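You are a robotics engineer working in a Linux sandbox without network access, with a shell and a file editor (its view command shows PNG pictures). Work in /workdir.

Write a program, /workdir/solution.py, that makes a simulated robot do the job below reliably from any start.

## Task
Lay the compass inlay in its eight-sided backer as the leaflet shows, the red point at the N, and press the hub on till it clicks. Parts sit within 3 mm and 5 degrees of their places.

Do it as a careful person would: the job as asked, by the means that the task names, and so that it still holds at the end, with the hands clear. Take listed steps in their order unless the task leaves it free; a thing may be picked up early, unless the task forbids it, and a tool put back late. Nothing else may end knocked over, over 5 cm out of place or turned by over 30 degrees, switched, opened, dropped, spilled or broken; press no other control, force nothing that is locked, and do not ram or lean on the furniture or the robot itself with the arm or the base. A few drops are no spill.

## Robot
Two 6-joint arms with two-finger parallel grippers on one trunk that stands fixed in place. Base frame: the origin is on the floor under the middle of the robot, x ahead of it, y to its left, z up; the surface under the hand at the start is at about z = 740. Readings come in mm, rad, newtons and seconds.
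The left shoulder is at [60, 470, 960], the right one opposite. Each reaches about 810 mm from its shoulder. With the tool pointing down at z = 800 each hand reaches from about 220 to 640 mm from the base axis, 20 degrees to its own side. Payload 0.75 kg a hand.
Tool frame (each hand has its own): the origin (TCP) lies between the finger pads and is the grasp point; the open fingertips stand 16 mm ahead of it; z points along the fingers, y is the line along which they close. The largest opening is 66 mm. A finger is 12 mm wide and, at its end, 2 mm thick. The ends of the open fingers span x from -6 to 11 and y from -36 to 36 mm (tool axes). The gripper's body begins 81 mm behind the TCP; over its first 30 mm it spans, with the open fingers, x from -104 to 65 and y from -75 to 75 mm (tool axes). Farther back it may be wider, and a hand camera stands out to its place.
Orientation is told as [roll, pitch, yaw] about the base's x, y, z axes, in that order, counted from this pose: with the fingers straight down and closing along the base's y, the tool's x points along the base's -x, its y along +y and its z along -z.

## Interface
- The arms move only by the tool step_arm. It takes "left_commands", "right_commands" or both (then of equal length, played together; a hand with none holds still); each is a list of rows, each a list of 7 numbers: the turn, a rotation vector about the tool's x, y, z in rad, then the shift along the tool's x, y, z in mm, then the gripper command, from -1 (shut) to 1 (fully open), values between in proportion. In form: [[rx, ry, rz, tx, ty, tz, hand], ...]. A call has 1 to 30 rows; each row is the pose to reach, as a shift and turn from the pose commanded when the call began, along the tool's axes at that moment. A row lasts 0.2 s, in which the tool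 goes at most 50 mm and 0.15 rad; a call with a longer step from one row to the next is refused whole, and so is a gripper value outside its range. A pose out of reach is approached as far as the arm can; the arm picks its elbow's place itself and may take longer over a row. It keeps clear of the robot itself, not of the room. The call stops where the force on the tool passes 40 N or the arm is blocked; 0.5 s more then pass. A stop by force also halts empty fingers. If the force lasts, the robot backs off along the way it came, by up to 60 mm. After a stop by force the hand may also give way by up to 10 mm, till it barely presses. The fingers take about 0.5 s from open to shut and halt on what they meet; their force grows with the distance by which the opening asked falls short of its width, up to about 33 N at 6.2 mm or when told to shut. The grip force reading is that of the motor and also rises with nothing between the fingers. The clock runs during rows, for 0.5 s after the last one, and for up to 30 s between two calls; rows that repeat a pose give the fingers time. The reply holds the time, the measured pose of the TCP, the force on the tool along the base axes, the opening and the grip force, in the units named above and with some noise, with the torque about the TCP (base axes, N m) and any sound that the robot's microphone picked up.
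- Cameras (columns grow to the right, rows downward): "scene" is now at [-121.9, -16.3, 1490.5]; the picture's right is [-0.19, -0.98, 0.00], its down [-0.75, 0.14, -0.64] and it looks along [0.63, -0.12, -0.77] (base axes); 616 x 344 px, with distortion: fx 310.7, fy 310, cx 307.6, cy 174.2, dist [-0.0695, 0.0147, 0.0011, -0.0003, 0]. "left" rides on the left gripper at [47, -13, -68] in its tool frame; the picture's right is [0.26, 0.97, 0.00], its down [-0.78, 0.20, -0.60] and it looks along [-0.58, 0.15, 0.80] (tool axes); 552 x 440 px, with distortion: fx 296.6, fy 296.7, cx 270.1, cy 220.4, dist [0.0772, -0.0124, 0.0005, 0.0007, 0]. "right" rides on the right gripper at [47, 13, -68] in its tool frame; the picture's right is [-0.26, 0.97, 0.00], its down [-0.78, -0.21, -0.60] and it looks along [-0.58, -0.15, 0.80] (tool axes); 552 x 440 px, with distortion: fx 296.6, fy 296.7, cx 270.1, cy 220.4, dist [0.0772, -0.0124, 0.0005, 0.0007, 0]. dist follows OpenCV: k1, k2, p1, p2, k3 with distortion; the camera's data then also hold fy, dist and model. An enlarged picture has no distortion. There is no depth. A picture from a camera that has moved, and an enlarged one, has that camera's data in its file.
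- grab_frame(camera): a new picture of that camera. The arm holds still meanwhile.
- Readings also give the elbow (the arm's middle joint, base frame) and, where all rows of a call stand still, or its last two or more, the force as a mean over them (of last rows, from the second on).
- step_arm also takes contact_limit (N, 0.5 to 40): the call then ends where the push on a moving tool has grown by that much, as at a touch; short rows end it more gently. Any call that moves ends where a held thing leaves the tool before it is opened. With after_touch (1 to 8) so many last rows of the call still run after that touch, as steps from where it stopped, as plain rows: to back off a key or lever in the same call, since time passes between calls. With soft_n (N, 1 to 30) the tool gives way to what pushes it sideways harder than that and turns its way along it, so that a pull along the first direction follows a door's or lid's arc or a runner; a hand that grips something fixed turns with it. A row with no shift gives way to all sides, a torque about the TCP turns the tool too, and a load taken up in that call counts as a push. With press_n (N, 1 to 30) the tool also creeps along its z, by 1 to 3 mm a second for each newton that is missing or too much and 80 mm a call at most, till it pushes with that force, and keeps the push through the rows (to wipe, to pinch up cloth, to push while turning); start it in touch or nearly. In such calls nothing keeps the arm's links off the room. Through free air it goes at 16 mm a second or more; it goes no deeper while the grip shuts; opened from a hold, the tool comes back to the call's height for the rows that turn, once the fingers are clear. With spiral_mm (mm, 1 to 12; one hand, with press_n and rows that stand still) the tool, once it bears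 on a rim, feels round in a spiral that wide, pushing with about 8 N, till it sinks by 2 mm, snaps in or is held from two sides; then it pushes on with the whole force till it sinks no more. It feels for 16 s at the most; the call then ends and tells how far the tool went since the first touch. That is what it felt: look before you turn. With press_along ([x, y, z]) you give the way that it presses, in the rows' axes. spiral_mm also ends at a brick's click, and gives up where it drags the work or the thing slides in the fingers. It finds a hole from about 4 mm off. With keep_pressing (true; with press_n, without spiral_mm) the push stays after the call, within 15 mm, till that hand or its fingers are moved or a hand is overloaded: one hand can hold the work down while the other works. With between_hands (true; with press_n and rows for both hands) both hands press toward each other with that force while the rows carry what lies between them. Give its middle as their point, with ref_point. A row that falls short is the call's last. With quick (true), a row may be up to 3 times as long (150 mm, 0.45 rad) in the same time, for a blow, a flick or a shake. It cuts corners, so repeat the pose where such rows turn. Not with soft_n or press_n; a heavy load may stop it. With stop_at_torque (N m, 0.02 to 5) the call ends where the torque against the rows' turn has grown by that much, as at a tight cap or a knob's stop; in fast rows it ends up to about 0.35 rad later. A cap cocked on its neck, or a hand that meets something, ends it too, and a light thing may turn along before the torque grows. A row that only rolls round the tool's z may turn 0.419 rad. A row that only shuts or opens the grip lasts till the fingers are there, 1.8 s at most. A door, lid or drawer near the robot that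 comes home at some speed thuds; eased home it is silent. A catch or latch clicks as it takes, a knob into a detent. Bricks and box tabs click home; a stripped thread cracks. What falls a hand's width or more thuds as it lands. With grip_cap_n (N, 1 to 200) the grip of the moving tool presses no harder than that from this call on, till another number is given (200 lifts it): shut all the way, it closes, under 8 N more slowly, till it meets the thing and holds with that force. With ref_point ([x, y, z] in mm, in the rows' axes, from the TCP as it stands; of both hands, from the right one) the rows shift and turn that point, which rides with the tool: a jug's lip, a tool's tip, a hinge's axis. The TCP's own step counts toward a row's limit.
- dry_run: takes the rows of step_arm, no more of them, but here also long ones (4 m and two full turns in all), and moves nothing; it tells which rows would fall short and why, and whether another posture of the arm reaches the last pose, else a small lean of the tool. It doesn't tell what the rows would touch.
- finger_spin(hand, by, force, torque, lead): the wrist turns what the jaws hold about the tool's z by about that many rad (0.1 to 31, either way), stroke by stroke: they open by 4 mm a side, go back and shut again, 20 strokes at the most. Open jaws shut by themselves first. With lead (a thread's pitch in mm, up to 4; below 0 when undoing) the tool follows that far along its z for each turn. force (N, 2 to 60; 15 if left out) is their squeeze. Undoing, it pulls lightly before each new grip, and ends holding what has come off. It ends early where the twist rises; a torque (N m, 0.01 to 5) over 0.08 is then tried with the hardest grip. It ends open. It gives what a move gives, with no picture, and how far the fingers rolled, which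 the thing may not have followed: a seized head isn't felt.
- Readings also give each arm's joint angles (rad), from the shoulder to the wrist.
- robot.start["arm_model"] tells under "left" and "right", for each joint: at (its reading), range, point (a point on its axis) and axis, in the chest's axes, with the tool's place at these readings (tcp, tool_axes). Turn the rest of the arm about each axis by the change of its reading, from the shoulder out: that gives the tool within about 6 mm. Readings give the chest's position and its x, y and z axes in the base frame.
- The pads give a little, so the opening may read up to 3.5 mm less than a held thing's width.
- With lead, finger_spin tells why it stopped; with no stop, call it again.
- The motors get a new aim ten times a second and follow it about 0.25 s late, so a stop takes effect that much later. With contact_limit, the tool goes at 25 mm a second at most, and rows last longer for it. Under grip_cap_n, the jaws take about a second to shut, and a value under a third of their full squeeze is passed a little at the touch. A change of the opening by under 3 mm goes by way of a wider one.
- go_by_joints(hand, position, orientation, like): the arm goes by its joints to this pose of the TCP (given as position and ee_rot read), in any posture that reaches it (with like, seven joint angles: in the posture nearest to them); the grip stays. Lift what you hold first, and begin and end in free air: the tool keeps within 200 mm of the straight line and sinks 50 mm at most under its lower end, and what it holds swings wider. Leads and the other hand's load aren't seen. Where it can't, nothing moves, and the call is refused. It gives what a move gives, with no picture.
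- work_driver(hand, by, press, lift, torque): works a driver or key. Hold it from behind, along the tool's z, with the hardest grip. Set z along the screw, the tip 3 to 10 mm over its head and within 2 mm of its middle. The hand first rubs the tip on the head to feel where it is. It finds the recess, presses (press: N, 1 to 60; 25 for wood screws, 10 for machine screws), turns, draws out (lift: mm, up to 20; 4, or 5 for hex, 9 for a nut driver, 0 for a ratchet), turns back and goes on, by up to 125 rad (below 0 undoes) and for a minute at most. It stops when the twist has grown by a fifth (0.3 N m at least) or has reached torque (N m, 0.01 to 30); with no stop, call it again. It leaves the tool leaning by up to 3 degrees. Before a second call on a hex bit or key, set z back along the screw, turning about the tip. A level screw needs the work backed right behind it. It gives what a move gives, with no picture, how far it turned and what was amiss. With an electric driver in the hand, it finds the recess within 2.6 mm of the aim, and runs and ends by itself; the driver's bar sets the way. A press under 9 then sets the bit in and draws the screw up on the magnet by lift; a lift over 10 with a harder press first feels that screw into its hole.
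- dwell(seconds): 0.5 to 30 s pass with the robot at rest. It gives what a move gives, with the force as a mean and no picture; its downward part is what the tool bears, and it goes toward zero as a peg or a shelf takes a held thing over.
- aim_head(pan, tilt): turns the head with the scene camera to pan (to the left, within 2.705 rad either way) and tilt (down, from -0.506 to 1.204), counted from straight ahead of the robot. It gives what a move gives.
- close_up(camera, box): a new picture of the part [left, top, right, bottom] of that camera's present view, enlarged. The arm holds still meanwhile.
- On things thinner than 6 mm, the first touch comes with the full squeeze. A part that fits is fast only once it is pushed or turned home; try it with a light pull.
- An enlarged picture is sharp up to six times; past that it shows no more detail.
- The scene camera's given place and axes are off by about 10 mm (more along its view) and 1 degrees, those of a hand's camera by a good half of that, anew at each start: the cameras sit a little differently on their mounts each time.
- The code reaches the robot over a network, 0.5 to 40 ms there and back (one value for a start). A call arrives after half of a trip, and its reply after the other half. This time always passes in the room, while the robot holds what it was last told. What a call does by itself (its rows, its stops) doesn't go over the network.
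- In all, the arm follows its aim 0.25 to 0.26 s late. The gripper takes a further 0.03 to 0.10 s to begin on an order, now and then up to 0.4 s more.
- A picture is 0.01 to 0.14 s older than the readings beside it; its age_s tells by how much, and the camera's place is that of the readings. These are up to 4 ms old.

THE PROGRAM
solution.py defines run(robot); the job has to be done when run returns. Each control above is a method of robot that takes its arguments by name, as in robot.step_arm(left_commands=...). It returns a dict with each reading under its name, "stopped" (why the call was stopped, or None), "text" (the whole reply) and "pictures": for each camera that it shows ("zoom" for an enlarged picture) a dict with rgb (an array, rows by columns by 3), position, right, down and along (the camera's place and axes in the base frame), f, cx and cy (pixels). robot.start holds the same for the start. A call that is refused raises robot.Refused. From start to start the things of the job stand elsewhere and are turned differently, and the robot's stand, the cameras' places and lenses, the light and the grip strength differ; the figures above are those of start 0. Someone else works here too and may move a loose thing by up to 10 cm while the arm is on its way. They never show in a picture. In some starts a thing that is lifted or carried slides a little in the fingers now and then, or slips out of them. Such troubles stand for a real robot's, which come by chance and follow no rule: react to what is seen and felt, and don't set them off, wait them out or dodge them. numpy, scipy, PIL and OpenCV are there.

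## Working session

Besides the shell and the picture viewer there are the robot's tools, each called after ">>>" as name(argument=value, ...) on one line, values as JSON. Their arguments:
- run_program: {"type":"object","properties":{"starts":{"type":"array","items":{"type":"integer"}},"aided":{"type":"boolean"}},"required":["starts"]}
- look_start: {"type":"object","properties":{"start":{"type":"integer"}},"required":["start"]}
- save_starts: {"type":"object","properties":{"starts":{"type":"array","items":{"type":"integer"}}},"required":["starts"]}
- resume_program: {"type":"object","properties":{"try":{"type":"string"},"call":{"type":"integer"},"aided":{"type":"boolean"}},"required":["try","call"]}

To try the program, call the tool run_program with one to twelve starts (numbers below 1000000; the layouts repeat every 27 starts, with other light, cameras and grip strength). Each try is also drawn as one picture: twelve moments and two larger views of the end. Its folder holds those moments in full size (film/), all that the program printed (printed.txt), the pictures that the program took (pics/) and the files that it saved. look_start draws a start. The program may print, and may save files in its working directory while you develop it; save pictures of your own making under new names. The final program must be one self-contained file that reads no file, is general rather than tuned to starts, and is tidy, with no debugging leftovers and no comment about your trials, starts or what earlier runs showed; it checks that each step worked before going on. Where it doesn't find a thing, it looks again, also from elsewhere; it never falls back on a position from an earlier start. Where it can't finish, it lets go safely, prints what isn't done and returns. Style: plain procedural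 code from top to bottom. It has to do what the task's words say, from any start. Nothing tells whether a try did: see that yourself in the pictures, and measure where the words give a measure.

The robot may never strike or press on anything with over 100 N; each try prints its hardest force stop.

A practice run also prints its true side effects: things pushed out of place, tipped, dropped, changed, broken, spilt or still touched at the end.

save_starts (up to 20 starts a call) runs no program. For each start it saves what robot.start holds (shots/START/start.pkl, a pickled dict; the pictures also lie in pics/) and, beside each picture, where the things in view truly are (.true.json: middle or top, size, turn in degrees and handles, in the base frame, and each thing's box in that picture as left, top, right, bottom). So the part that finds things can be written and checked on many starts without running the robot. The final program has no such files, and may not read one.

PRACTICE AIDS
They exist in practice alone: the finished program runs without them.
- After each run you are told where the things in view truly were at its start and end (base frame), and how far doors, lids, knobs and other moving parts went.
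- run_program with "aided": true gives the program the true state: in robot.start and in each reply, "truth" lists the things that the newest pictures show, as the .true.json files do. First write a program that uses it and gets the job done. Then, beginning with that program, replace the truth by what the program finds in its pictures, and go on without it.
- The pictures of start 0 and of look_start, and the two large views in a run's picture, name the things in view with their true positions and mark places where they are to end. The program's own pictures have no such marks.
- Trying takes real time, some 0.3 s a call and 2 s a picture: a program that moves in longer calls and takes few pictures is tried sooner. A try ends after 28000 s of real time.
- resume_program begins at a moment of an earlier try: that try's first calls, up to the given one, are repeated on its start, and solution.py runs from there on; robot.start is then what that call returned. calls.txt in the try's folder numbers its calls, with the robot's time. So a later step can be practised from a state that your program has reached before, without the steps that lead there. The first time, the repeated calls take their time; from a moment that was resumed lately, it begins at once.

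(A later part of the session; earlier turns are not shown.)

View /workdir/runs/047_start84/dbg/0495_s.jpg

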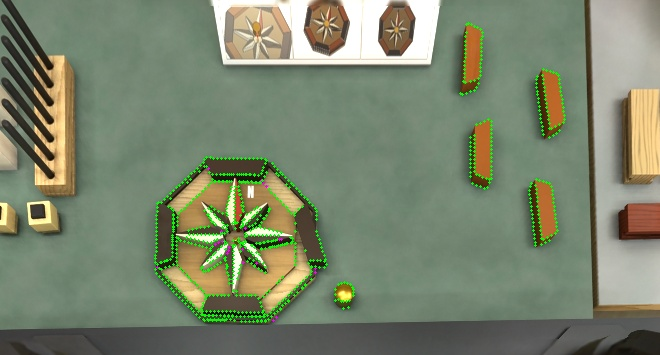

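View /workdir/runs/047_start84/dbg/0498.jpg

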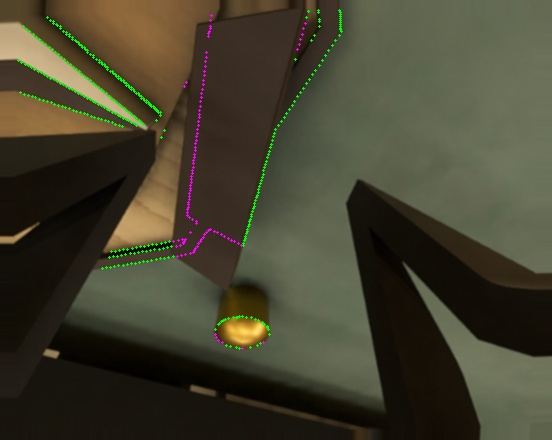

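```bash
cd /workdir && cat src/d_survey.py; cat src/b_vision.py
```

```text
# ---------------------------------------------------------------- the survey of the table
AREA = ((150.0, 860.0), (-660.0, 660.0))     # x and y that the head camera looks over


def overhead(position, scale):
    """An empty view from this place straight down onto the area, with scale mm to a pixel."""
    (near, far), (right, left) = AREA
    focal, size = (position[2] - TABLE) / scale, (int((far - near) / scale), int((left - right) / scale))
    lens = np.array([[focal, 0, (left - position[1]) / scale], [0, focal, (far - position[0]) / scale], [0, 0, 1]])
    return {"image": np.zeros(size + (3,), np.float32), "lens": lens, "blind": np.ones(size, bool),
            "camera": level(*position, np.pi / 2) @ DOWN}


def mosaic(views, scale):
    """Views from one place, put together as one that looks straight down."""
    whole = overhead(views[0]["camera"][:3, 3], scale)
    for view in views:
        mapping = whole["lens"] @ whole["camera"][:3, :3].T @ view["camera"][:3, :3] @ inv(view["lens"])
        inner = np.pad(np.uint8(~view["blind"][2:-2, 2:-2]), 2)
        covered = cv2.warpPerspective(inner, mapping, whole["blind"].shape[::-1], flags=cv2.INTER_NEAREST) > 0
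        whole["image"][covered] = cv2.warpPerspective(view["image"], mapping, covered.shape[::-1], flags=cv2.INTER_CUBIC)[covered]
        whole["blind"] &= ~covered
    return whole


def cropped(view, middle, radius):
    """The part of a view about a point."""
    low = np.clip(np.round(project(view, middle) - radius), 0, np.array(view["blind"].shape[::-1]) - 2 * radius).astype(int)
    part = np.s_[low[1]:low[1] + 2 * radius, low[0]:low[0] + 2 * radius]
    return dict(view, image=view["image"][part], blind=view["blind"][part], lens=view["lens"] - np.outer([*low, 0], [0, 0, 1]))


def ground(view, at, z):
    """The point at this height that shows at a pixel."""
    ray = view["camera"][:3, :3] @ inv(view["lens"]) @ (*at, 1)
    return view["camera"][:3, 3] + ray * (z - view["camera"][2, 3]) / ray[2]


def greenish(image):
    """Where a picture with evened colours shows the table, in light or in shade."""
    red, green, blue = cv2.split(cv2.GaussianBlur(image, (0, 0), 1))
    return (green - np.maximum(red, blue) > 0.06 * green) & (green > 50) & (green < 200)


def even_colours(view):
    """Take the light and the camera's cast out of an overhead view, by the table's colour."""
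    image, size = view["image"], (len(view["blind"]) // 5,) * 2
    some = image[~view["blind"]][::7]
    greenness = some[:, 1] / (some[:, 0] + 1)
    image *= GREEN / np.median(some[greenness >= np.median(greenness)], axis=0)
    for _ in range(2):
        table = cv2.erode(np.float32(greenish(image)), np.ones((5, 5)))[..., None]
        colour, share = (cv2.blur(cv2.blur(source, size), size) for source in (image * table, table))
        image *= GREEN * (share[..., None] + 0.01) / (colour + 0.01 * GREEN)
    return view


def contrast(image):
    """Colours as they stand out from the table's, with shade counting for little."""
    root = np.sqrt(np.maximum(image, 0)) - np.sqrt(GREEN)
    return np.float32(root - 0.6 * root.mean(-1, keepdims=True))


def oddness(view, things):
    """For each pixel, by how much it differs from what these things would show."""
    labels, colours, _ = paint(view, things)
    return ((contrast(view["image"]) - cv2.GaussianBlur(contrast(colours)[labels], (0, 0), 0.8)) ** 2).sum(2) * ~view["blind"]


def best_match(view, odd, parts, middle, roam, turns):
    """Shift and turn things about a point, to where they explain most of what is odd in the view: (gain, motion)."""
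    radius = 92 if parts[0]["kind"] == "backer" else 42
    window, patch = cropped(view, middle, radius + roam), cropped(view, middle, radius)
    seen = contrast(window["image"]) * ~window["blind"][..., None]
    seen = np.dstack([2 * seen, cropped(dict(view, image=odd), middle, radius + roam)["image"] - (seen ** 2).sum(2)])
    best = (-np.inf, np.eye(4))
    for angle in np.linspace(0, 2 * np.pi, turns, endpoint=False):
        motion = level(*middle, angle) @ shifted(*-middle)
        labels, colours, _ = paint(patch, [dict(part, pose=motion @ part["pose"]) for part in parts])
        model = cv2.GaussianBlur(np.dstack([contrast(colours)[labels], np.float32(labels > 0)]), (0, 0), 0.8)
        gains = cv2.matchTemplate(seen, model, cv2.TM_CCORR) - (model[..., :3] ** 2).sum()
        if gains.max() > best[0]:
            corner = np.array(np.unravel_index(gains.argmax(), gains.shape)[::-1])
            best = (gains.max(), shifted(*(ground(window, project(patch, middle) + corner, middle[2]) - middle)) @ motion)
    return best


def settle(view, things, members, spread):
    """Fit things that move as one to a view."""
    group = new_group(members, shifted(*corners_of(members[0]).mean(0)), spread)
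    search(view, things, group, 400)
    refine(view, things, [group], (4, 3, 2))


def hand_to_camera(view, group):
    """Put a group back, and move the camera so that it sees the same."""
    back = inv(motion_of(group, group["moved"]))
    view["camera"] = back @ view["camera"]
    move_things(group["members"], back)


def level_by(view, backer):
    """Correct an overhead view's tilt and height roughly, so that the backer shows flat on the table and at its true size."""
    group, eye = new_group([backer], backer["pose"], (0.02, 0.02, 0.02, 4, 4, 20)), view["camera"][:3, 3]
    search(view, [backer], group)
    refine(view, [backer], [group], (8, 6, 4, 3, 2, 2))
    motion = level(0, 0, TABLE, yaw_of(backer["pose"])) @ inv(backer["pose"])
    motion = shifted(*(eye - carry(motion, eye))[:2], 0) @ motion
    view["camera"], backer["pose"] = motion @ view["camera"], motion @ backer["pose"]


def true_up(view, things):
    """Correct the same finely, by the known sizes of all things that lie flat."""
    whole = new_group(things, shifted(500, 0, TABLE), (0.02, 0.02, 0, 0, 0, 15))
    refine(view, things, [whole] + [new_group([thing], shifted(*thing["pose"][:3, 3]), (0, 0, 0.05, 30, 30, 0)) for thing in things], (3, 2, 2))
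    hand_to_camera(view, whole)


def find_backer(view, rough, assembly):
    """Move the backer, with what sits in it, to where it is in the view."""
    warm = np.uint8(~greenish(rough["image"]) & (rough["image"][..., 0] > 1.25 * rough["image"][..., 2]))
    outlines = cv2.findContours(cv2.morphologyEx(warm, cv2.MORPH_CLOSE, np.ones((7, 7))), cv2.RETR_EXTERNAL, cv2.CHAIN_APPROX_SIMPLE)[0]
    depth = cv2.distanceTransform(np.pad(cv2.drawContours(warm, outlines, -1, 1, -1), 1), cv2.DIST_L2, 5)[1:-1, 1:-1]
    middle = ground(rough, np.unravel_index(depth.argmax(), depth.shape)[::-1], TABLE + PLATE)
    move_things(assembly, shifted(*(middle - assembly[0]["pose"][:3, 3])[:2], 0))
    move_things(assembly, best_match(rough, oddness(rough, []), assembly, middle, 25, 72)[1])
    settle(view, assembly, assembly, (0, 0, 0.04, 5, 5, 0))


def cells(points):
    """The rows and columns of points in the maps of the table, which have a cell for each mm."""
    index = np.clip(np.round(np.asarray(points)[:, :2] - [AREA[0][0], AREA[1][0]]), 0, np.ptp(AREA, axis=1) - 1).astype(int)
    return index[:, 0], index[:, 1]


def empty_map():
    return np.zeros(np.ptp(AREA, axis=1).astype(int), np.float32)


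def cover(grid, points, value):
    """Fill what lies between these points in a map."""
    return cv2.fillConvexPoly(grid, cv2.convexHull(np.int32(np.c_[cells(points)][:, ::-1])), float(value))


def height_map(things, margin=0.5):
    """How high these things stand over the table, each grown by a margin."""
    heights = empty_map()
    for corners in sorted((corners_of(thing) for thing in things), key=lambda points: points[:, 2].max()):
        cover(heights, np.vstack([corners + step for step in raised(polygon(margin), 0)]), corners[:, 2].max() - TABLE)
    return heights


def come_to_rest(view, heights, piece):
    """Slide a piece along the view's line of sight, to where it lies on what is under it."""
    points = carry(piece["pose"], edge_points(piece["kind"]))
    ray = view["camera"][:3, 3] - points.mean(0)
    for rise in TABLE - points[:, 2].min() + np.arange(0, 45):
        moved = points + rise * ray / ray[2]
        if np.mean(moved[:, 2] - TABLE < heights[cells(moved)] - 4) < 0.01:
            break
    piece["pose"] = shifted(*(rise * ray / ray[2])) @ piece["pose"]
    if tilt_of(base_of(piece)) < 0.09 and moved[:, 2].min() < TABLE + 0.5:
        piece["pose"] = flattened(piece)


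def identify(view, rough, things, at, kinds, tumbled):
    """The piece of one of these kinds that shows about a pixel of the rough view, or None. Unless tumbled, it lies upright."""
    heights = cv2.erode(height_map(things), np.ones((5, 5)))
    support = heights[cells([ground(rough, at, TABLE + PLATE + HEIGHT)])][0] * tumbled
    middle, odd, guesses = ground(rough, at, TABLE + support + HEIGHT / 2), oddness(rough, things), []
    for kind in kinds:
        for stance in stances(kind)[:4 - (kind in BORDERS) if tumbled else 1]:
            start = new_thing(kind, shifted(*middle[:2], TABLE + support) @ stance)
            gain, motion = best_match(rough, odd, [start], middle, 24, 1 if kind == "hub" and stance[2, 2] > 0.9 else 36)
            guesses.append((gain, new_thing(kind, motion @ start["pose"])))
    guesses = sorted(guesses, key=lambda guess: -guess[0])[:6]
    pieces = [piece for gain, piece in guesses if gain > max(300, 0.6 * guesses[0][0])]
    pieces += [new_thing(piece["kind"], piece["pose"] @ level(0, 0, 0, np.pi)) for piece in pieces if piece["kind"] in BORDERS and stance_of(piece) == 0]
    near, fits = cropped(view, middle, 130), []
    for piece in pieces:
        settle(near, things + [piece], [piece], (0, 0, 0.06, 3, 3, 0))
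        for tipped in range(1 + tumbled):
            if tipped:
                piece = dict(piece)
                settle(near, things + [piece], [piece], (0.2, 0.2, 0.1, 4, 4, 0))
            if tumbled:
                come_to_rest(view, heights, piece)
            share, count = agreement(near, things + [piece], [piece])
            if share > (0.7 if tumbled else 0.8) and count > 25:
                fits.append((oddness(near, things + [piece]).sum() + 1500 * (1 - share) + 200 * tipped, piece))
    best = min(fits, key=lambda fit: fit[0], default=(np.inf, None))
    return best[1] if best[0] < oddness(near, things).sum() and (not tumbled or stands_alone(rough, things, best[1])) else None


def stands_alone(view, things, piece):
    """Whether a piece accounts for the spot where it shows, and isn't just a part of something else."""
    inside, around = shown(view, [piece], 0), shown(view, [piece], 9) & ~shown(view, [piece], 3) & ~view["blind"]
    return (oddness(view, things + [piece])[inside].sum() < 0.35 * oddness(view, things)[inside].sum()
            and (greenish(view["image"]) | shown(view, things, 1))[around].sum() > 0.5 * around.sum())


def shown(view, things, margin):
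    """Where in a view the things show, and so many pixels around them."""
    return cv2.dilate(np.uint8(paint(view, things)[0] > 0), np.ones((2 * margin + 1,) * 2)) > 0


def missing_from(things):
    kinds = [kind for kind, _, _ in PLACES]
    for thing in things[1:]:
        kinds.remove(thing["kind"])
    return kinds


def find_pieces(view, rough, things, tumbled):
    """Add to things those of the missing pieces that account for what else stands out in the view."""
    table = cv2.morphologyEx(np.uint8(greenish(rough["image"])), cv2.MORPH_OPEN, np.ones((3, 3)))
    surface = cv2.morphologyEx(table, cv2.MORPH_OPEN, np.ones((15, 15))) | shown(rough, things[:1], 0)
    untried = cv2.fillConvexPoly(np.zeros_like(table), cv2.convexHull(cv2.findNonZero(surface)), 1) & ~rough["blind"]
    alone = cv2.blur(np.float32(table | shown(rough, things, 3)), (41, 41))
    for _ in range(12 if tumbled else 60):
        odd = cv2.blur(oddness(rough, things), (3, 3)) if tumbled else 1
        depth = cv2.distanceTransform(np.uint8(untried & np.where(shown(rough, things, 2), odd > 2, 1 - table)), cv2.DIST_L2, 3)
        promise = np.minimum(depth, 8) * (depth > 3.2) * alone ** 2 * np.minimum(odd, 10)
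        wanted = missing_from(things)
        if promise.max() < 0.5 or not wanted:
            break
        at = np.unravel_index(promise.argmax(), depth.shape)[::-1]
        piece = identify(view, rough, things, at, sorted(set(wanted) | (set() if tumbled else twins(wanted))), tumbled)
        cv2.circle(untried, tuple(map(int, at)), 12, 0, -1)
        if piece is not None and piece["kind"] in wanted:
            things.append(piece)


def twins(kinds):
    """The kinds that differ from these by their colour alone."""
    return {other for kind in kinds if kind in PIECES for other in PIECES if PIECES[other][0] == PIECES[kind][0]}


# ---------------------------------------------------------------- seeing
def new_view(picture):
    """A picture without distortion, with its lens and its camera's pose."""
    image, blind = picture["rgb"].astype(np.float32), np.zeros(picture["rgb"].shape[:2], np.uint8)
    lens = np.array([[picture["f"], 0, picture["cx"]], [0, picture.get("fy", picture["f"]), picture["cy"]], [0, 0, 1]])
    if np.any(picture.get("dist", 0)):
        maps = cv2.initUndistortRectifyMap(lens, np.array(picture["dist"], float), None, lens, image.shape[1::-1], cv2.CV_32FC1)
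        image = cv2.remap(image, *maps, cv2.INTER_CUBIC, borderMode=cv2.BORDER_REPLICATE)
        blind = cv2.dilate(cv2.remap(blind, *maps, cv2.INTER_NEAREST, borderValue=1), np.ones((5, 5)))
    camera = pose(Rotation.from_matrix(np.c_[picture["right"], picture["down"], picture["along"]]).as_rotvec(), picture["position"])
    return {"image": cv2.GaussianBlur(image, (0, 0), 0.6), "lens": lens, "blind": blind > 0, "camera": camera, "given": camera}


def pixels(lens, points):
    """Where points, given in the camera's frame, show in its picture."""
    return points[..., :2] / np.maximum(points[..., 2:], 1e-3) * lens.diagonal()[:2] + lens[:2, 2]


def project(view, points):
    return pixels(view["lens"], carry(inv(view["camera"]), points))


def in_view(view, thing):
    seen = carry(inv(view["camera"]), corners_of(thing))
    at = pixels(view["lens"], seen[seen[:, 2] > 3])
    return len(at) > 0 and (at.max(0) > 0).all() and (at.min(0) < view["blind"].shape[::-1]).all()


def look_up(image, where, method=cv2.INTER_LINEAR):
    return cv2.remap(image, where.astype(np.float32), None, method, borderMode=cv2.BORDER_REPLICATE)


def fill(image, loops, value):
    cv2.fillPoly(image, [np.round(np.clip(loop, -1e5, 1e5) * 16).astype(np.int32) for loop in loops], value, shift=4)


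def far_to_near(things, eye):
    """The order in which things cover each other."""
    middles = np.array([corners_of(thing).mean(0) for thing in things]).reshape(-1, 3)
    depths = norm(middles - eye, axis=1) - 2 * middles[:, 2]
    if things and things[0]["kind"] == "backer":
        outward = (middles - middles[0])[:, :2]
        depths[0] = 1e4
        depths[(norm(outward, axis=1) > RIM) & ((outward * (eye - middles)[:, :2]).sum(1) < 0)] += 1e5
    return np.argsort(-depths)


def colours_of(thing, eye):
    """Each face's colour. Of a "plain" thing only the outline counts. Seen from near above, the hub's side mirrors the table."""
    form, mirrors = shape_of(thing), thing["kind"] == "hub"
    upward, sides = np.clip(np.round(2 * form["normals"] @ thing["pose"][2, :3]) / 2, 0, 1)[:, None], form["colours"][:, 1]
    if thing.get("plain", mirrors and thing["pose"][2, 2] < 0.97):
        upward = 0.8
    elif mirrors and norm(eye - thing["pose"][:3, 3]) < 250:
        sides = GREEN
    return np.float32(upward * form["colours"][:, 0] + (1 - upward) * sides)


def paint(view, things):
    """What the view should show: a face's number for each pixel, the faces' colours, each thing's first number."""
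    labels, back = np.zeros(view["blind"].shape, np.int32), inv(view["camera"])
    firsts = np.cumsum([1] + [len(shape_of(thing)["faces"]) for thing in things])
    for index in far_to_near(things, view["camera"][:3, 3]):
        form, seen = shape_of(things[index]), back @ things[index]["pose"]
        if in_view(view, things[index]):
            for face in np.flatnonzero(((inv(seen)[:3, 3] - form["anchors"]) * form["normals"]).sum(1) > 0):
                loops = [np.maximum(carry(seen, loop), (-1e5, -1e5, 3)) for loop in form["faces"][face][0]]
                fill(labels, [pixels(view["lens"], loop) for loop in loops], int(firsts[index] + face))
    return labels, np.vstack([GREEN] + [colours_of(thing, view["camera"][:3, 3]) for thing in things]), firsts


def edge_samples(view, things, chosen, gap=4.0):
    """Points on the visible edges of the chosen things, above their "lowest", with each edge's normal and step in colour."""
    labels, colours, firsts = paint(view, things)
    size, parts = np.array(labels.shape[::-1]), []
    for index, thing in enumerate(things):
        if not any(thing is other for other in chosen):
            continue
        form, seen = shape_of(thing), inv(view["camera"]) @ thing["pose"]
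        starts, ends = carry(seen, form["starts"]), carry(seen, form["ends"])
        ahead = np.minimum(starts[:, 2], ends[:, 2]) > 3
        spans = pixels(view["lens"], ends) - pixels(view["lens"], starts)
        counts = (np.minimum(norm(spans, axis=1), 900) / gap + np.arange(len(spans)) * 0.618 % 1).astype(int) * ahead
        edge = np.repeat(np.arange(len(spans)), counts)
        share = (np.arange(len(edge)) - (np.cumsum(counts) - counts)[edge] + 0.5) / counts[edge]
        local = form["starts"][edge] + share[:, None] * (form["ends"] - form["starts"])[edge]
        parts.append((np.full(len(edge), index), firsts[index] + form["owners"][edge], local,
                      carry(thing["pose"], local), unit(spans[edge, ::-1] * (-1, 1))))
    owner, face, local, point, normal = map(np.concatenate, zip(*parts))
    at = project(view, point)
    probes = np.clip(np.round(at + np.reshape([-3, -1.6, 0, 1.6, 3], (5, 1, 1)) * normal), 0, size - 1).astype(int)
    found = labels[probes[..., 1], probes[..., 0]]
    deep, inside, _, outside, beyond = colours[found]
    keep = (((at > 6) & (at < size - 7)).all(1) & (found[1] == face) & (deep == inside).all(1) & (outside == beyond).all(1)
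            & (norm(outside - inside, axis=1) > 25) & ~view["blind"][probes[2, :, 1], probes[2, :, 0]])
    keep &= local[:, 2] > np.array([thing.get("lowest", -1) for thing in things])[owner]
    samples = {"owner": owner, "local": local, "point": point, "at": at, "normal": normal, "step": outside - inside}
    return {name: values[keep] for name, values in samples.items()}, colours[labels]


def find_edges(view, samples, reach):
    """How far from each sample, along its normal, the picture has such a step in colour, and whether it has one."""
    steps = np.arange(-reach - 1, reach + 1.01, 0.5)
    profile = look_up(view["image"], samples["at"][:, None] + steps[:, None] * samples["normal"][:, None], cv2.INTER_CUBIC)
    slope, steps = np.einsum("nsc,nc->ns", profile[:, 2:] - profile[:, :-2], unit(samples["step"])), steps[1:-1]
    best, rows = np.argmax((slope * np.exp(-0.5 * (steps / reach) ** 2))[:, 1:-1], 1) + 1, np.arange(len(slope))
    for _ in range(2):
        climb = (slope[rows, best + 1] > slope[rows, best]) * 1 - (slope[rows, best - 1] > slope[rows, best])
        best = np.clip(best + climb, 1, len(steps) - 2)
    before, peak, after = slope[rows, best - 1], slope[rows, best], slope[rows, best + 1]
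    real = (peak >= before) & (peak >= after) & (peak > np.maximum(3, 0.06 * norm(samples["step"], axis=1)))
    return steps[best] + real * 0.25 * (before - after) / np.minimum(before - 2 * peak + after, -1e-6), real


def agreement(view, things, chosen, tolerance=2.0):
    """The share of the chosen things' edge samples that the picture bears out, and their number."""
    samples, _ = edge_samples(view, things, chosen, 3)
    if len(samples["at"]) == 0:
        return 0.0, 0
    offsets, real = find_edges(view, samples, tolerance + 1)
    return np.mean(real & (abs(offsets) < tolerance)), len(offsets)


def new_group(members, frame, spread):
    """Things that move as one, about a frame, by about so much in each of the six ways (or with this covariance)."""
    spread = np.asarray(spread, float)
    return {"members": members, "frame": frame.copy(), "moved": np.zeros(6),
            "covariance": np.diag(spread ** 2 + 1e-12) if spread.ndim == 1 else spread}


def motion_of(group, moved):
    return group["frame"] @ untwist(moved) @ inv(group["frame"])


def search(view, things, group, tries=1500):
    """Move a group to where its edges suit the picture best, by a random search from coarse to fine."""
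    samples, expected = edge_samples(view, things, group["members"])
    if len(samples["at"]) < 8:
        return
    picked = RANDOM.permutation(len(samples["at"]))[:200]
    at, normal = samples["at"][picked], samples["normal"][picked]
    points, seen = carry(inv(group["frame"]), samples["point"][picked]), inv(view["camera"]) @ group["frame"]
    root = np.linalg.cholesky(group["covariance"])
    guesses = RANDOM.normal(size=(2 * tries, 6)) * RANDOM.uniform(0.2, 1.5, (2 * tries, 1))
    for width, scatter in ((12, 0.25), (9, 0.18), (7, 0.12), (5, 0.08), (4, 0.05), (3, 0.03), (2.5, 0.0)):
        image, model = (cv2.GaussianBlur(source, (0, 0), width / 2.5) for source in (view["image"], expected))
        step = (look_up(model, at[None] + width * normal) - look_up(model, at[None] - width * normal))[0]
        moves = guesses @ root.T
        turns = seen[:3, :3] @ Rotation.from_rotvec(moves[:, :3]).as_matrix()
        where = pixels(view["lens"], points @ turns.transpose(0, 2, 1) + carry(seen, moves[:, 3:])[:, None])
        found = look_up(image, where + width * normal) - look_up(image, where - width * normal)
        match = 2 * (found * step).sum(2) / ((found ** 2).sum(2) + (step ** 2).sum(1) + 400)
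        hidden = look_up(view["blind"].astype(np.uint8), where, cv2.INTER_NEAREST) > 0
        score = np.where(hidden, 0.1, match).mean(1) - 0.002 * (guesses ** 2).sum(1)
        best = guesses[np.argsort(-score)[:40]]
        parents = best[(RANDOM.random(tries) ** 2 * len(best)).astype(int)]
        blend = (best[RANDOM.integers(len(best), size=tries)] - parents) * RANDOM.normal(0, 0.3, (tries, 1))
        guesses = np.vstack([best, parents + blend + RANDOM.normal(size=(tries, 6)) * RANDOM.uniform(0, scatter, (tries, 1))])
    group["moved"] = root @ best[0]
    move_things(group["members"], motion_of(group, group["moved"]))


def refine(view, things, groups, reaches=(6, 4, 3, 2)):
    """Move groups, each inside those before it, till their edges lie on the picture's. Gives the fit's covariance."""
    prior = np.zeros((6 * len(groups),) * 2)
    for k, group in enumerate(groups):
        prior[6 * k:6 * k + 6, 6 * k:6 * k + 6] = inv(group["covariance"])
    belongs = np.array([[any(thing is member for member in group["members"]) for thing in things] for group in groups])
    chosen, weights = [thing for thing, used in zip(things, belongs.any(0)) if used], prior

    def motions(index):
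        return itertools.accumulate([np.eye(4)] + [motion_of(group, group["moved"]) if belongs[k, index] else np.eye(4)
                                                   for k, group in enumerate(groups)], np.matmul)

    bases = [inv(list(motions(index))[-1]) @ thing["pose"] for index, thing in enumerate(things)]
    for reach in reaches:
        samples, _ = edge_samples(view, things, chosen)
        if len(samples["at"]) < 8:
            break
        offsets, real = find_edges(view, samples, reach)
        owner, normal = samples["owner"], samples["normal"]
        goal = (samples["at"] * normal).sum(1) + offsets
        for softness in (0.6, 0.35, 0.25, 0.25):
            poses = np.array([thing["pose"] for thing in things])[owner]
            points = np.einsum("nij,nj->ni", poses[:, :3, :3], samples["local"]) + poses[:, :3, 3]
            seen = carry(inv(view["camera"]), points)
            miss = (pixels(view["lens"], seen) * normal).sum(1) - goal
            across = normal * view["lens"].diagonal()[:2] / seen[:, 2:]
            slope = np.c_[across, -(across * seen[:, :2]).sum(1) / seen[:, 2]] @ view["camera"][:3, :3].T
            jacobian = np.hstack([np.c_[np.cross(points - group["frame"][:3, 3] - group["frame"][:3, :3] @ group["moved"][3:], slope)
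                                        @ group["frame"][:3, :3], slope @ group["frame"][:3, :3]] * belongs[k, owner][:, None]
                                  for k, group in enumerate(groups)])
            trust = real / (1 + (miss / (softness * reach + 0.3)) ** 2) ** 2
            weights = jacobian.T @ (jacobian * trust[:, None]) + prior
            moved = np.concatenate([group["moved"] for group in groups])
            moved -= np.linalg.solve(weights, jacobian.T @ (trust * miss) + prior @ moved)
            for group, numbers in zip(groups, moved.reshape(-1, 6)):
                group["moved"] = numbers
            for index in np.flatnonzero(belongs.any(0)):
                things[index]["pose"] = list(motions(index))[-1] @ bases[index]
    return inv(weights)
```

```bash
cd /workdir && cat dev/t_look.py dev/t_false.py dev/mont.py; cat dev/main0.py | head -120; ls dev
```

```text
from t_seated import *
st=pickle.load(open(f'/workdir/shots/1/start.pkl','rb'))
class Fake:
    def __init__(s,p): s.p=p
    def grab_frame(s,camera): return {'pictures':{camera:s.p}}
def setup(run,c,ck,side,width):
    n,w=pickle.load(open(f'runs/{run}/ck/{ck}.pkl','rb'))
    nominal=inv(read_tool(st,side))@new_view(st['pictures'][side])['camera']
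    p=pic(run,c);w['robot']=Fake(p);arm=w['arms'][side];arm['world']=w
    arm['joints']=joints_for(side,new_view(p)['camera']@inv(nominal));arm['offset']=np.eye(4);arm['width']=width
    return w,arm
def off(arm):
    T=tool_of(arm);return np.r_[np.degrees(twist(arm['offset'])[:3]),(T-inv(arm['offset'])@T)[:3,3]]
if __name__=='__main__':
  for c in(455,472,616):
   for trial in range(3):
    w,arm=setup('040_start45',c,13,'left',54.)
    p=min(loose_in(w),key=lambda p:norm(p['pose'][:2,3]-(496,-404)));p['pose']=level(361,-28,TABLE,-np.pi/2);p['doubt']=3. if c==455 else 1.
    if trial==1: w['things']=[t for t in w['things'] if t['kind']!='hub']
    if trial==2: w['things'][0]['doubt']=3.
    T0=tool_of(arm);v=look(w,arm);print(c,trial,sees(v,p),(tool_of(arm)-T0)[:3,3],off(arm)[:3],p['pose'][:2,3],agreement(v,w['things'],[p]),agreement(v,w['things'],assembly_of(w)),len(arm['sightings']))
from t_seated import *
import lib
def metrics(rough,things,piece):
    inside=shown(rough,[piece],0);ring=shown(rough,[piece],9)&~shown(rough,[piece],3)&~rough['blind']
    ok=greenish(rough['image'])|shown(rough,things,1)
    o=oddness(rough,things+[piece]);o0=oddness(rough,things)
    return 'ring %.2f in %.1f before %.1f ratio %.2f'%(ok[ring].mean(),o[inside].mean(),o0[inside].mean(),o[inside].sum()/o0[inside].sum())
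_id=lib.identify
def ident(view,rough,things,at,kinds,tumbled):
    p=_id(view,rough,things,at,kinds,tumbled)
    if p is not None and tumbled: print('   ',p['kind'],stance_of(p),p['pose'][:3,3].round(),'share %.2f'%agreement(view,things+[p],[p])[0],metrics(rough,things,p),flush=True)
    return p
lib.identify=ident
class R:
    def aim_head(s,**k):pass
def go(run,e):
    e0=sorted(int(os.path.basename(f)[:4]) for f in glob.glob(f'runs/{run}/dbg/*_s.jpg'))[0]
    w={"things":[new_thing("backer",shifted(0,0,TABLE))],"last seen":{},"head":None,'arms':{},'robot':R()}
    lib.head_views=lambda r:views_at(run,e0);lib.survey(w)
    cks=[pickle.load(open(f,'rb')) for f in glob.glob(f'runs/{run}/ck/*.pkl')];cks=[c for c in cks if c[0]<e]
    if cks:
        w['things']=max(cks,key=lambda c:c[0])[1]['things']
        for t in w['things']: t.setdefault('misses',0);t.setdefault('hidden',False);t.setdefault('unsure',False)
    lib.head_views=lambda r:views_at(run,e)
    print(run,e,flush=True);lib.survey(w);print('    missing',missing_from(w['things']));return w
_cl=lib.cleared
def cl(v,e):
    r=_cl(v,e)
    if v['image'].shape[0]<400: cl.n+=1;cv2.imwrite('/tmp/cl_%d_%d.png'%(os.getpid(),cl.n),np.uint8(np.clip(r['image'],0,255))[...,::-1])
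    return r
cl.n=0;lib.cleared=cl
if __name__=='__main__':
  for a in sys.argv[1:]:
    run,e=a.split(':')
    try: w=go(run,int(e))
    except Exception as x: print('   ERR',repr(x))
import sys,cv2,numpy as np,glob
def mont(ims,cols,out,scale=1,labels=None):
    H=max(i.shape[0] for i in ims);W=max(i.shape[1] for i in ims)
    rows=-(-len(ims)//cols)
    M=np.zeros((rows*H,cols*W,3),np.uint8)
    for k,i in enumerate(ims):
        y,x=k//cols*H,k%cols*W
        M[y:y+i.shape[0],x:x+i.shape[1]]=i
        if labels: cv2.putText(M,str(labels[k]),(x+3,y+14),0,0.5,(0,255,255),1)
    if scale!=1: M=cv2.resize(M,None,fx=scale,fy=scale,interpolation=cv2.INTER_CUBIC if scale>1 else cv2.INTER_AREA)
    cv2.imwrite(out,M)
if __name__=='__main__':
    cols=int(sys.argv[1]);scale=float(sys.argv[2]);fs=sys.argv[3:]
    mont([cv2.imread(f) for f in fs],cols,'/workdir/pics/a.png',scale,[f.split('/')[-1] for f in fs])
def pic_of(run,call):
    import glob,os
    allp=sorted(glob.glob(f'/workdir/runs/{run}/pics/*.png'),key=lambda f:int(os.path.basename(f).split('_')[0]))[3:]
    cs=[int(l.split()[0]) for l in open(f'/workdir/runs/{run}/calls.txt') if l[0].isdigit() and l.split()[3] in('grab_frame','close_up')]
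    return allp[cs.index(call)]

__pycache__
a.txt
an11.py
an7.py
b.txt
base.py
cal1.py
cal2.pkl
cal2.py
cal3.pkl
cal3.py
cal4.py
cal5.py
chg.py
dbg.py
final.sh
hubcases.pkl
kin0.py
lay.py
lib.py
lib_old.py
main0.py
main1.py
main2.py
main_flip.py
main_push.py
main_push2.py
main_skew.py
main_stand.py
main_stand2.py
main_tumble.py
main_tumble2.py
main_tumble3.py
mk.sh
mont.py
skew.py
stat.py
sub.py
sum.sh
t1.py
t_cal.py
t_cal2.py
t_cal3.py
t_false.py
t_false2.py
t_false3.py
t_far.py
t_far2.py
t_fb.py
t_fb2.py
t_h2.py
t_h3.py
t_h5.py
t_hand.py
t_held.py
t_hub.py
t_hub2.py
t_hub3.py
t_hub4.py
t_look.py
t_look2.py
t_look3.py
t_mc.py
t_model.py
t_mount.py
t_picks.py
t_push.py
t_sag.py
t_seated.py
t_skew.py
t_stand.py
t_survey.py
t_top.py
t_top2.py
t_top3.py
t_top4.py
tail.py
vis0.py
```

```bash
cd /workdir && cat src/a_geometry.py
```

```text
"""Lay the compass inlay in its backer and press the hub on.

Lengths are in mm and angles in rad. A pose is a 4 x 4 matrix. The map frame is the base
frame as the head camera sees it; each arm learns where it truly is in that frame from the
pictures of its hand camera.
"""
import functools
import itertools

import cv2
import numpy as np
from numpy.linalg import inv, norm
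from scipy.spatial.transform import Rotation

# ---------------------------------------------------------------- the kit
TABLE = 740.0
FLOOR, PLATE = 12.0, 17.0           # the pockets' floor and the plate's top, over the table
HEIGHT = 21.6                       # of the points and the border pieces
CHANNEL, RIM = (117.5, 150.5), 158.0
HUB_RADIUS, HUB_SIDE, HUB_TOP = 18.7, 28.0, 33.0
# Half outlines as (along, across): of pockets from the backer's middle, of pieces from their own.
POCKETS = ([(23.0, 6.9), (47.0, 16.95), (113.5, 1.9)], [(22.85, 6.05), (41.95, 13.45), (90.5, 1.9)])
LONG = [(-45.75, 5.85), (-20.3, 16.5), (45.75, 1.5)]
SHORT = [(-34.1, 5.0), (-13.9, 13.0), (34.1, 1.6)]
BORDER = [(-15.9, 48.35), (15.9, 61.4)]
# Each piece's x points away from the backer's middle: half outline, colours left and right.
PIECES = {"north": (LONG, "white", "red"), "long": (LONG, "white", "dark"), "short": (SHORT, "white", "dark"),
          "brown": (BORDER, "dark", "dark"), "orange": (BORDER, "orange", "orange")}
# The leaflet's order: kind, eighths of a turn from the N, distance from the middle.
PLACES = ([("north", 0, 67.25)] + [("long", k, 67.25) for k in (2, 4, 6)] + [("short", k, 56.0) for k in (1, 3, 5, 7)]
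          + [("brown", k, 134.0) for k in (0, 2, 4, 6)] + [("orange", k, 134.0) for k in (1, 3, 5, 7)] + [("hub", 0, 0.0)])
BORDERS = ("brown", "orange")
GREEN = np.float32([115, 135, 115])  # the table
# Each colour as it looks on a face that is turned up, and on one that is turned to the side.
COLOURS = {"floor": ((220, 180, 125), (110, 85, 50)), "red floor": ((195, 70, 60), (195, 70, 60)),
           "plate": ((190, 145, 80), (75, 50, 20)), "pin": ((130, 85, 15), (130, 85, 15)),
           "white": ((238, 218, 185), (140, 125, 98)), "dark": ((80, 60, 52), (35, 24, 18)),
           "red": ((200, 62, 42), (105, 28, 18)), "orange": ((185, 100, 45), (100, 50, 20)),
           "brass": ((205, 150, 45), (80, 65, 20)), "finger": ((28, 28, 24), (28, 28, 24))}

# ---------------------------------------------------------------- the robot
SIDES = {"left": 1, "right": -1}
SHOULDER = np.array([60.0, 470.0, 960.0])
UPPER_ARM, FOREARM, HAND = np.array([59.55, 0.0, 300.0]), 300.0, 199.7
JOINT_RANGE = np.array([(-3.0, 3.0), (-1.75, 1.18), (0.5, 3.0), (-2.9, 2.9), (0.3, 2.14), (-2.95, 2.95)])
FINGERTIP = np.array([4.6, 0.0, 16.4])   # midway between the fingers' ends, in the tool frame
DOWN = np.diag([-1.0, 1.0, -1.0, 1.0])   # the tool pointing straight down
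# How far each link may sit off its drawing; the first one also takes up the map's offset.
LINK_ERRORS = np.array([(0.015, 0.015, 0.025, 15, 15, 5)] + [(0.015, 0.015, 0.015, 3, 3, 3)] * 3
                       + [(0.035, 0.035, 0.035, 7, 7, 4)] + [(0.015, 0.015, 0.015, 3, 3, 3)] + [(0.02, 0.02, 0.04, 2, 2, 2)])
PARKED = np.array([270.0, 600.0, 1050.0])
STAND, STAND_TOP = 180.0, 84.0           # the robot keeps off its stand: so far ahead, and so high over the table
CLEAR = 52.0                             # a hand and its load travel this high over the table
TALL = 220.0                             # other things on the table are taken to be so high
FIRM, GENTLE = 200, 8                    # caps on the grip, in N
FITS = 0.65                              # a thing is found where a picture shows this share of its edges
RANDOM = np.random.default_rng(0)


# ---------------------------------------------------------------- poses
def pose(turn=(0, 0, 0), shift=(0, 0, 0)):
    """The pose with this rotation vector and this origin."""
    result = np.eye(4)
    result[:3, :3], result[:3, 3] = cv2.Rodrigues(np.array(turn, float))[0], shift
    return result


def shifted(x, y, z):
    return np.array([[1, 0, 0, x], [0, 1, 0, y], [0, 0, 1, z], [0, 0, 0, 1]], float)


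def level(x, y, z, yaw):
    return pose((0, 0, yaw), (x, y, z))


def twist(matrix):
    """A pose as six numbers: rotation vector and origin."""
    return np.r_[Rotation.from_matrix(matrix[:3, :3]).as_rotvec(), matrix[:3, 3]]


def untwist(numbers):
    return pose(numbers[:3], numbers[3:])


def carry(matrix, points):
    return np.asarray(points, float) @ matrix[:3, :3].T + matrix[:3, 3]


def yaw_of(matrix):
    return np.arctan2(matrix[1, 0] - matrix[0, 1], matrix[0, 0] + matrix[1, 1])


def tilt_of(matrix):
    return np.arccos(np.clip(matrix[2, 2], -1, 1))


def wrap(angle):
    return (angle + np.pi) % (2 * np.pi) - np.pi


def unit(vector):
    return vector / (norm(vector, axis=-1, keepdims=True) + 1e-9)


# ---------------------------------------------------------------- shapes
def raised(outline, z):
    return np.c_[outline, np.full(len(outline), z)]


def mirrored(half):
    """The whole outline, anticlockwise."""
    return np.array([(x, -y) for x, y in half] + half[::-1])


def polygon(apothem, corners=8):
    angles = (np.arange(corners) + 0.5) * 2 * np.pi / corners
    return np.c_[np.cos(angles), np.sin(angles)] * apothem / np.cos(np.pi / corners)


def band(low, high, colour):
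    """The faces between two rings of corners."""
    return [([np.array([low[i - 1], low[i], high[i], high[i - 1]])], colour) for i in range(len(low))]


def walls(outline, bottom, top, colour):
    return band(raised(outline, bottom), raised(outline, top), colour)


def backer_faces():
    """In the order in which they cover each other."""
    star = np.vstack([carry(level(0, 0, 0, k * np.pi / 4), raised(mirrored(POCKETS[k % 2]), 0))[:, :2] for k in range(8)])
    plate, inner, outer, pin = polygon(CHANNEL[0]), polygon(CHANNEL[1])[::-1], polygon(RIM), polygon(5, 16)
    return (walls(outer, 0, FLOOR, "floor")
            + [([raised(outer, FLOOR)], "floor"), ([raised(star[:6], FLOOR)], "red floor")]
            + walls(star[::-1], FLOOR, PLATE, "plate") + walls(plate, FLOOR, PLATE, "plate")
            + walls(inner, FLOOR, PLATE, "dark") + walls(outer, FLOOR, PLATE, "dark")
            + [([raised(plate, PLATE), raised(star[::-1], PLATE)], "plate"),
               ([raised(outer, PLATE), raised(inner, PLATE)], "dark")]
            + walls(pin, FLOOR, 20, "pin") + [([raised(pin, 20)], "pin")])


def piece_faces(kind, bottom):
    if kind == "hub":
        ring = polygon(HUB_RADIUS, 20)
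        return (walls(ring, bottom, HUB_SIDE, "brass") + [([raised(ring[::-1], bottom)], "brass")]
                + band(raised(ring, HUB_SIDE), raised(ring / 20, HUB_TOP), "brass") + [([raised(ring / 20, HUB_TOP)], "brass")])
    half, left, right = PIECES[kind]
    outlines = [(mirrored(half), left)]
    if left != right:
        side = np.array([(half[0][0], 0), (half[-1][0], 0)] + half[::-1])
        outlines = [(side, left), (side[::-1] * (1, -1), right)]
    faces = []
    for outline, colour in outlines:
        faces += [face for face in walls(outline, bottom, HEIGHT, colour) if face[0][0][:, 1].any()]
        faces += [([raised(outline, HEIGHT)], colour), ([raised(outline[::-1], bottom)], colour)]
    return faces


def finger_rings(width, *lengths):
    """For each finger, its four corners at each of these distances behind its end."""
    end = np.array([(-0.5, -0.1, 16.4), (9.8, -0.1, 16.4), (9.5, 1.6, 16.4), (-0.5, 1.6, 16.4)])
    slope = np.array([(-11.4, 3.1, -31.4), (9.4, 3.1, -31.4), (5.9, 14.4, -31.4), (-11.4, 14.4, -31.4)]) / 31.4
    rings = np.array([end + slope * length for length in lengths]) + (0, width / 2, 0)
    return rings, rings[:, ::-1] * (1, -1, 1)


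@functools.lru_cache(maxsize=64)
def shape(kind, detail=0):
    """Faces and edges of a thing. detail: how deep a piece is sunk, or how far the fingers are open."""
    if kind == "fingers":
        faces = [face for rings in finger_rings(detail, 60, 0) for face in band(*rings, "finger")]
    else:
        faces = backer_faces() if kind == "backer" else piece_faces(kind, detail)
    loops = [(index, loop) for index, (face, _) in enumerate(faces) for loop in face]
    return {"faces": faces, "colours": np.array([COLOURS[colour] for _, colour in faces], np.float32),
            "normals": unit(np.array([np.cross(face[0], np.roll(face[0], -1, 0)).sum(0) for face, _ in faces])),
            "anchors": np.array([face[0][0] for face, _ in faces]),
            "starts": np.vstack([loop for _, loop in loops]), "ends": np.vstack([np.roll(loop, -1, 0) for _, loop in loops]),
            "owners": np.concatenate([[index] * len(loop) for index, loop in loops])}


@functools.lru_cache(maxsize=None)
def edge_points(kind):
    """Points close together along all edges of a piece."""
    form = shape(kind)
    return np.vstack([np.linspace(start, end, 2 + int(norm(end - start) / 3)) for start, end in zip(form["starts"], form["ends"])])


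@functools.lru_cache(maxsize=None)
def stances(kind):
    """The poses in which a piece can lie on a floor, upright first: along x, and otherwise so that it tips towards +y."""
    if kind in BORDERS:
        axes = [((1, 0, 0), (0, 0, 1)), ((0, 0, -1), (1, 0, 0)), ((0, 0, -1), (-1, 0, 0)), ((1, 0, 0), (0, 0, -1))]
    else:
        flank = (0, 1) if kind == "hub" else (0.23, 0.97)
        axes = [((0, 1, 0), (0, 0, 1)), ((0, 0, -1), (-flank[0], flank[1], 0)), ((0, 0, -1), (-flank[0], -flank[1], 0)), ((0, -1, 0), (0, 0, -1))]
    middle, result = ({"north": -8, "long": -8, "short": -3}.get(kind, 0), 0, HEIGHT / 2), []
    for across, up in unit(np.array(axes, float)):
        turn = pose(Rotation.from_matrix([np.cross(across, up), across, up]).as_rotvec())
        result.append(shifted(*-carry(turn, middle)[:2], -carry(turn, edge_points(kind))[:, 2].min()) @ turn)
    return result


def stance_of(piece):
    """The number of the stance that is nearest to how the piece lies."""
    return int(np.argmax([stance[2, :3] @ piece["pose"][2, :3] for stance in stances(piece["kind"])]))


def base_of(piece):
    """The frame, level if the piece lies flat, in which it has its stance."""
    return piece["pose"] @ inv(stances(piece["kind"])[stance_of(piece)])


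def flattened(piece):
    """The piece's pose, laid flat on the table."""
    base = base_of(piece)
    return level(*base[:2, 3], TABLE, yaw_of(base)) @ inv(base) @ piece["pose"]


def lies_flat(thing):
    return thing["kind"] == "backer" or abs(flattened(thing) - thing["pose"]).max() < 0.01


def new_thing(kind, where, detail=0):
    """A thing of the kit, or the fingers.

    place: its index in PLACES once it is seated. doubt: by how much its pose may be off.
    hidden: from the head camera. misses: how often in a row a hand has failed to get hold of it.
    unsure: a border piece that may have rolled over, which shows from close by alone.
    """
    return {"kind": kind, "pose": where, "detail": detail, "place": None, "doubt": 1.0, "hidden": False, "misses": 0, "unsure": kind in BORDERS}


def shape_of(thing):
    return shape(thing["kind"], thing["detail"])


def corners_of(thing):
    return carry(thing["pose"], shape_of(thing)["starts"])


def move_things(things, motion):
    for thing in things:
        thing["pose"] = motion @ thing["pose"]
```

```bash
cd /workdir && cat dev/t_seated.py; cat dev/mk.sh; cat dev/dbg.py; cat dev/tail.py | head -50; ls runs/047_start84/ck runs/047_start84; cat dev/main_tumble3.py
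```

```text
import sys,pickle,json,glob,os,re
sys.path.insert(0,'/workdir/dev')
from lib import *
import lib
from mont import pic_of
from PIL import Image
np.set_printoptions(suppress=True,precision=2,linewidth=220)
def pic(run,call):
    f=pic_of(run,call);d=json.load(open(f[:-4]+'.json'));d['rgb']=np.array(Image.open(f).convert('RGB'));return d
def views_at(run,end):
    L={int(l.split()[0]):l.split()[3] for l in open(f'/workdir/runs/{run}/calls.txt') if l[0].isdigit()}
    k=end
    while L[k]=='close_up':k-=1
    return [new_view(pic(run,c)) for c in range(k,end+1)]
if __name__=='__main__':
  for run in sys.argv[1:]:
    ends=sorted(int(os.path.basename(f)[:4]) for f in glob.glob(f'runs/{run}/dbg/*_s.jpg'))
    n,w=pickle.load(open(f'runs/{run}/ck/17.pkl','rb'))
    for e in [e for e in ends if e>n][:2]:
        views=views_at(run,e)
        view,rough=(even_colours(mosaic(views,s)) for s in(1.,2.))
        view['camera']=rough['camera']=w['head']@view['camera']
        if not still_there(view,assembly_of(w),assembly_of(w)): find_backer(view,rough,assembly_of(w))
        T=w['things'];near=cropped(rough,T[0]['pose'][:3,3],110);base=oddness(near,T).sum()
        T2=sorted(T[1:],key=lambda p:p['place'])
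        print(run,e,'ag',np.array([agreement(view,T,[p])[0] for p in T2]))
        print('    gain',np.array([oddness(near,[t for t in T if t is not p]).sum()-base for p in T2]).round().astype(int))
    # pieces absent: use survey before hub / early with the later world
    early=[e for e in ends if e<n]
    for e in early[2:5]:
        views=views_at(run,e)
        view,rough=(even_colours(mosaic(views,s)) for s in(1.,2.))
        view['camera']=rough['camera']=w['head']@view['camera']
        n2,w2=pickle.load(open(f'runs/{run}/ck/17.pkl','rb'));T=assembly_of(w2)
        if not still_there(view,T[:1],T[:1]):continue
        near=cropped(rough,T[0]['pose'][:3,3],110);base=oddness(near,T).sum()
        T2=sorted(T[1:],key=lambda p:p['place'])
        print('  early',e,'ag',np.array([agreement(view,T,[p])[0] for p in T2]))
        print('    gain',np.array([oddness(near,[t for t in T if t is not p]).sum()-base for p in T2]).round().astype(int))
cd /workdir/src && cat [a-y]_*.py > ../dev/lib.py
if [ -n "$1" ]; then cat ../dev/lib.py ../dev/tail.py ../dev/$1.py > ../solution.py; fi
import sys; sys.path.insert(0,'/workdir/dev')
from lib import *
from mont import mont
import pickle,json,time
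np.set_printoptions(suppress=True,precision=2,linewidth=200)
def draw(view,things,s=1,chosen=None,tol=1.5):
    im=cv2.resize(np.clip(view['image'],0,255).astype(np.uint8)[:,:,::-1],None,fx=s,fy=s,interpolation=cv2.INTER_CUBIC)
    if things:
        sm,_=edge_samples(view,things,chosen or things)
        if len(sm['at']):
            off,ok=find_edges(view,sm,tol+1)
            for x,o in zip((sm['at']+.5)*s-.5,ok&(abs(off)<tol)): cv2.circle(im,tuple(np.round(x).astype(int)),1 if s>=1 else 0,(0,255,0) if o else (255,0,255),-1)
    return im
KIND={'north point':'north','long point':'long','short point':'short','brown border piece':'brown','orange border piece':'orange','gold hub':'hub'}
def true_things(tr):
    return [new_thing(KIND[t['name']],level(t['centre'][0],t['centre'][1],740,np.radians(t['yaw']+90))) for t in tr if t['name'] in KIND]

# ======================================================== development harness
import os, sys, pickle, time, traceback
sys.path.insert(0,'/workdir/dev')
np.set_printoptions(suppress=True,precision=1,linewidth=200)
_log=open('log.txt','w',buffering=1)
def say(*a): print('[%d]'%_n[0],*a,file=_log)
_n=[0];_t0=time.time()
class Proxy:
    def __init__(s,r): s.r=r;s.start=r.start;s.Refused=r.Refused
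    def __getattr__(s,k):
        f=getattr(s.r,k)
        def g(**kw):
            o=f(**kw);_n[0]+=1
            if 'text' in o:
                x=[l for l in o['text'].split('\n') if ': [' not in l and not l.startswith(('stops so far','stopped in','t:','left_','right_','pictures'))]
                if o.get('stopped') or (x and k in('step_arm','go_by_joints')): say('REPLY',k,o.get('stopped'),x)
                _last[0]=o if 'left_wrist_force' in o else _last[0]
            return o
        return g
_last=[None]
def _draw(view,things):
    im=np.clip(view['image'],0,255).astype(np.uint8)[:,:,::-1].copy()
    sm,_=edge_samples(view,things,things)
    if len(sm['at']):
        off,ok=find_edges(view,sm,3)
        for x,o in zip(sm['at'],ok&(abs(off)<2)): cv2.circle(im,tuple(np.round(x).astype(int)),1,(0,255,0) if o else (255,0,255),-1)
    return im
def _wrap(name,pre=None,post=None):
    f=globals()[name]
    def g(*a,**k):
        if pre: pre(*a,**k)
        r=f(*a,**k)
        if post: post(r,*a,**k)
        return r
    globals()[name]=g
def _p(M): return np.r_[M[:3,3]-(0,0,TABLE),np.degrees(yaw_of(M))].round().astype(int)
def _d(M): t=twist(M);return np.r_[np.degrees(t[:3]),t[3:]]
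def _look(v,world,arm):
    os.makedirs('dbg',exist_ok=True);cv2.imwrite('dbg/%04d.jpg'%_n[0],_draw(dict(v,blind=v.get('clear',v['blind'])),world['things']))
    T=tool_of(arm);T0=inv(arm['offset'])@T
    say('  look',arm['side'][0],'found',len(v['found']),'stale' if world['stale'] else '','off',np.degrees(twist(arm['offset'])[:3]),(T-T0)[:3,3],*(['held',v['holds'],'w',arm['width'],'chg',_d(inv(_g[0])@arm['grip'])] if arm['held'] else []))
_g=[None]
_wrap('look',lambda w,a:_g.__setitem__(0,a['grip']),_look)
def _mt(world,rough): os.makedirs('dbg',exist_ok=True);cv2.imwrite('dbg/%04d_s.jpg'%_n[0],_draw(rough,world['things']))
_wrap('map_table',_mt)
_wrap('survey',None,lambda r,w:say('survey',len(w['things']),'backer',_p(w['things'][0]['pose']),'missing',missing_from(w['things']),'strays',[(p['kind'],stance_of(p),_p(base_of(p)),round(np.degrees(tilt_of(base_of(p))))) for p in loose_in(w) if stance_of(p) or not lies_flat(p)],'%.0fs'%(time.time()-_t0)))
_wrap('pick_up',lambda w,a,p,g,o:say('pick',a['side'][0],p['kind'],_p(p['pose']),'lean',np.degrees(np.arcsin((p['pose']@g['tool'])[2,:2])),'at',carry(g['tool'],FINGERTIP),'open',o),lambda r,w,a,p,g,o:say('  w',a['width'],'of %.1f'%g['width']))
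_wrap('straighten',lambda w,a,p,g,o:say('straighten',a['side'][0],p['kind'],_p(p['pose']),'lean',np.degrees(np.arcsin((p['pose']@g['tool'])[2,:2])),'at',carry(g['tool'],FINGERTIP),'open',o))
_wrap('draw_backer',lambda w,g:say('slide',g),lambda r,w,g:say('  slid',_p(w['things'][0]['pose'])))
runs/047_start84:
calls.txt
ck
dbg
film
film.png
log.txt
pics
printed.txt
solution.py
top

runs/047_start84/ck:
1.pkl
10.pkl
11.pkl
2.pkl
3.pkl
4.pkl
5.pkl
6.pkl
7.pkl
8.pkl
9.pkl
_plan=None;_cnt=[0];_ns=next_step
def drop(world,kind,angle,height,over=None):
    ps=sorted((p for p in loose_in(world) if p['kind']==kind and lies_flat(p) and stance_of(p)==0),key=lambda p:min(norm(p['pose'][:2,3]-(400,s*330)) for s in(1,-1)))
    piece=ps[0];arm=world['arms']['left' if piece['pose'][1,3]>-50 else 'right']
    way=any_grasp(world,arm,piece);pick_up(world,arm,piece,*way[1:]);look(world,arm)
    spot=piece['pose'].copy();spot=arm['taken from'] if over is None else over
    ax=(spot@inv(arm['grip']))[:3,0]
    c=[]
    for yaw in np.arange(8)*np.pi/4:
      for sg in(1,-1):
        t=lifted(arm,shifted(0,0,-30)@spot@level(0,0,0,yaw)@inv(arm['grip'])@shifted(*FINGERTIP)@pose((sg*angle,0,0))@shifted(*-FINGERTIP),height)
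        c.append((min(margin_of(joints_to(arm,t)),0.2)-0.02*abs(wrap(yaw))+0.01*min(hand_room(world,t),20),t))
    t=max(c,key=lambda x:x[0])[1];say('DROP',kind,_p(t))
    travel(arm,t);set_fingers(arm,66);arm['held']=None;piece['pose']=t@arm['grip'];forget(world,piece);lift_clear(arm,80);world['stale']=True
def next_step(world):
    global _plan
    ready=not world['stale'] and all(len(a['sightings'])>=3 for a in world['arms'].values()) and not missing_from(world['things']) and not [p for p in loose_in(world) if stance_of(p) or not lies_flat(p) or p['hidden'] or p['unsure']]
    _cnt[0]=0 if ready else _cnt[0]+1
    if _cnt[0]>14: say('GIVE UP');return False
    if ready:
        if _plan is None:
            _plan=[('hub',1.2,50),('hub',0.9,60),('hub',1.3,30),('hub',1.1,70),('hub',0.6,60),('hub',1.0,40)]
        if not _plan:
            print([(p['kind'][0],*map(int,_p(p['pose']@level(0,0,0,-np.pi/2))[[0,1,3]])) for p in loose_in(world) if p['kind']=='hub']);return False
        drop(world,*_plan.pop(0));return True
    return _ns(world)
```

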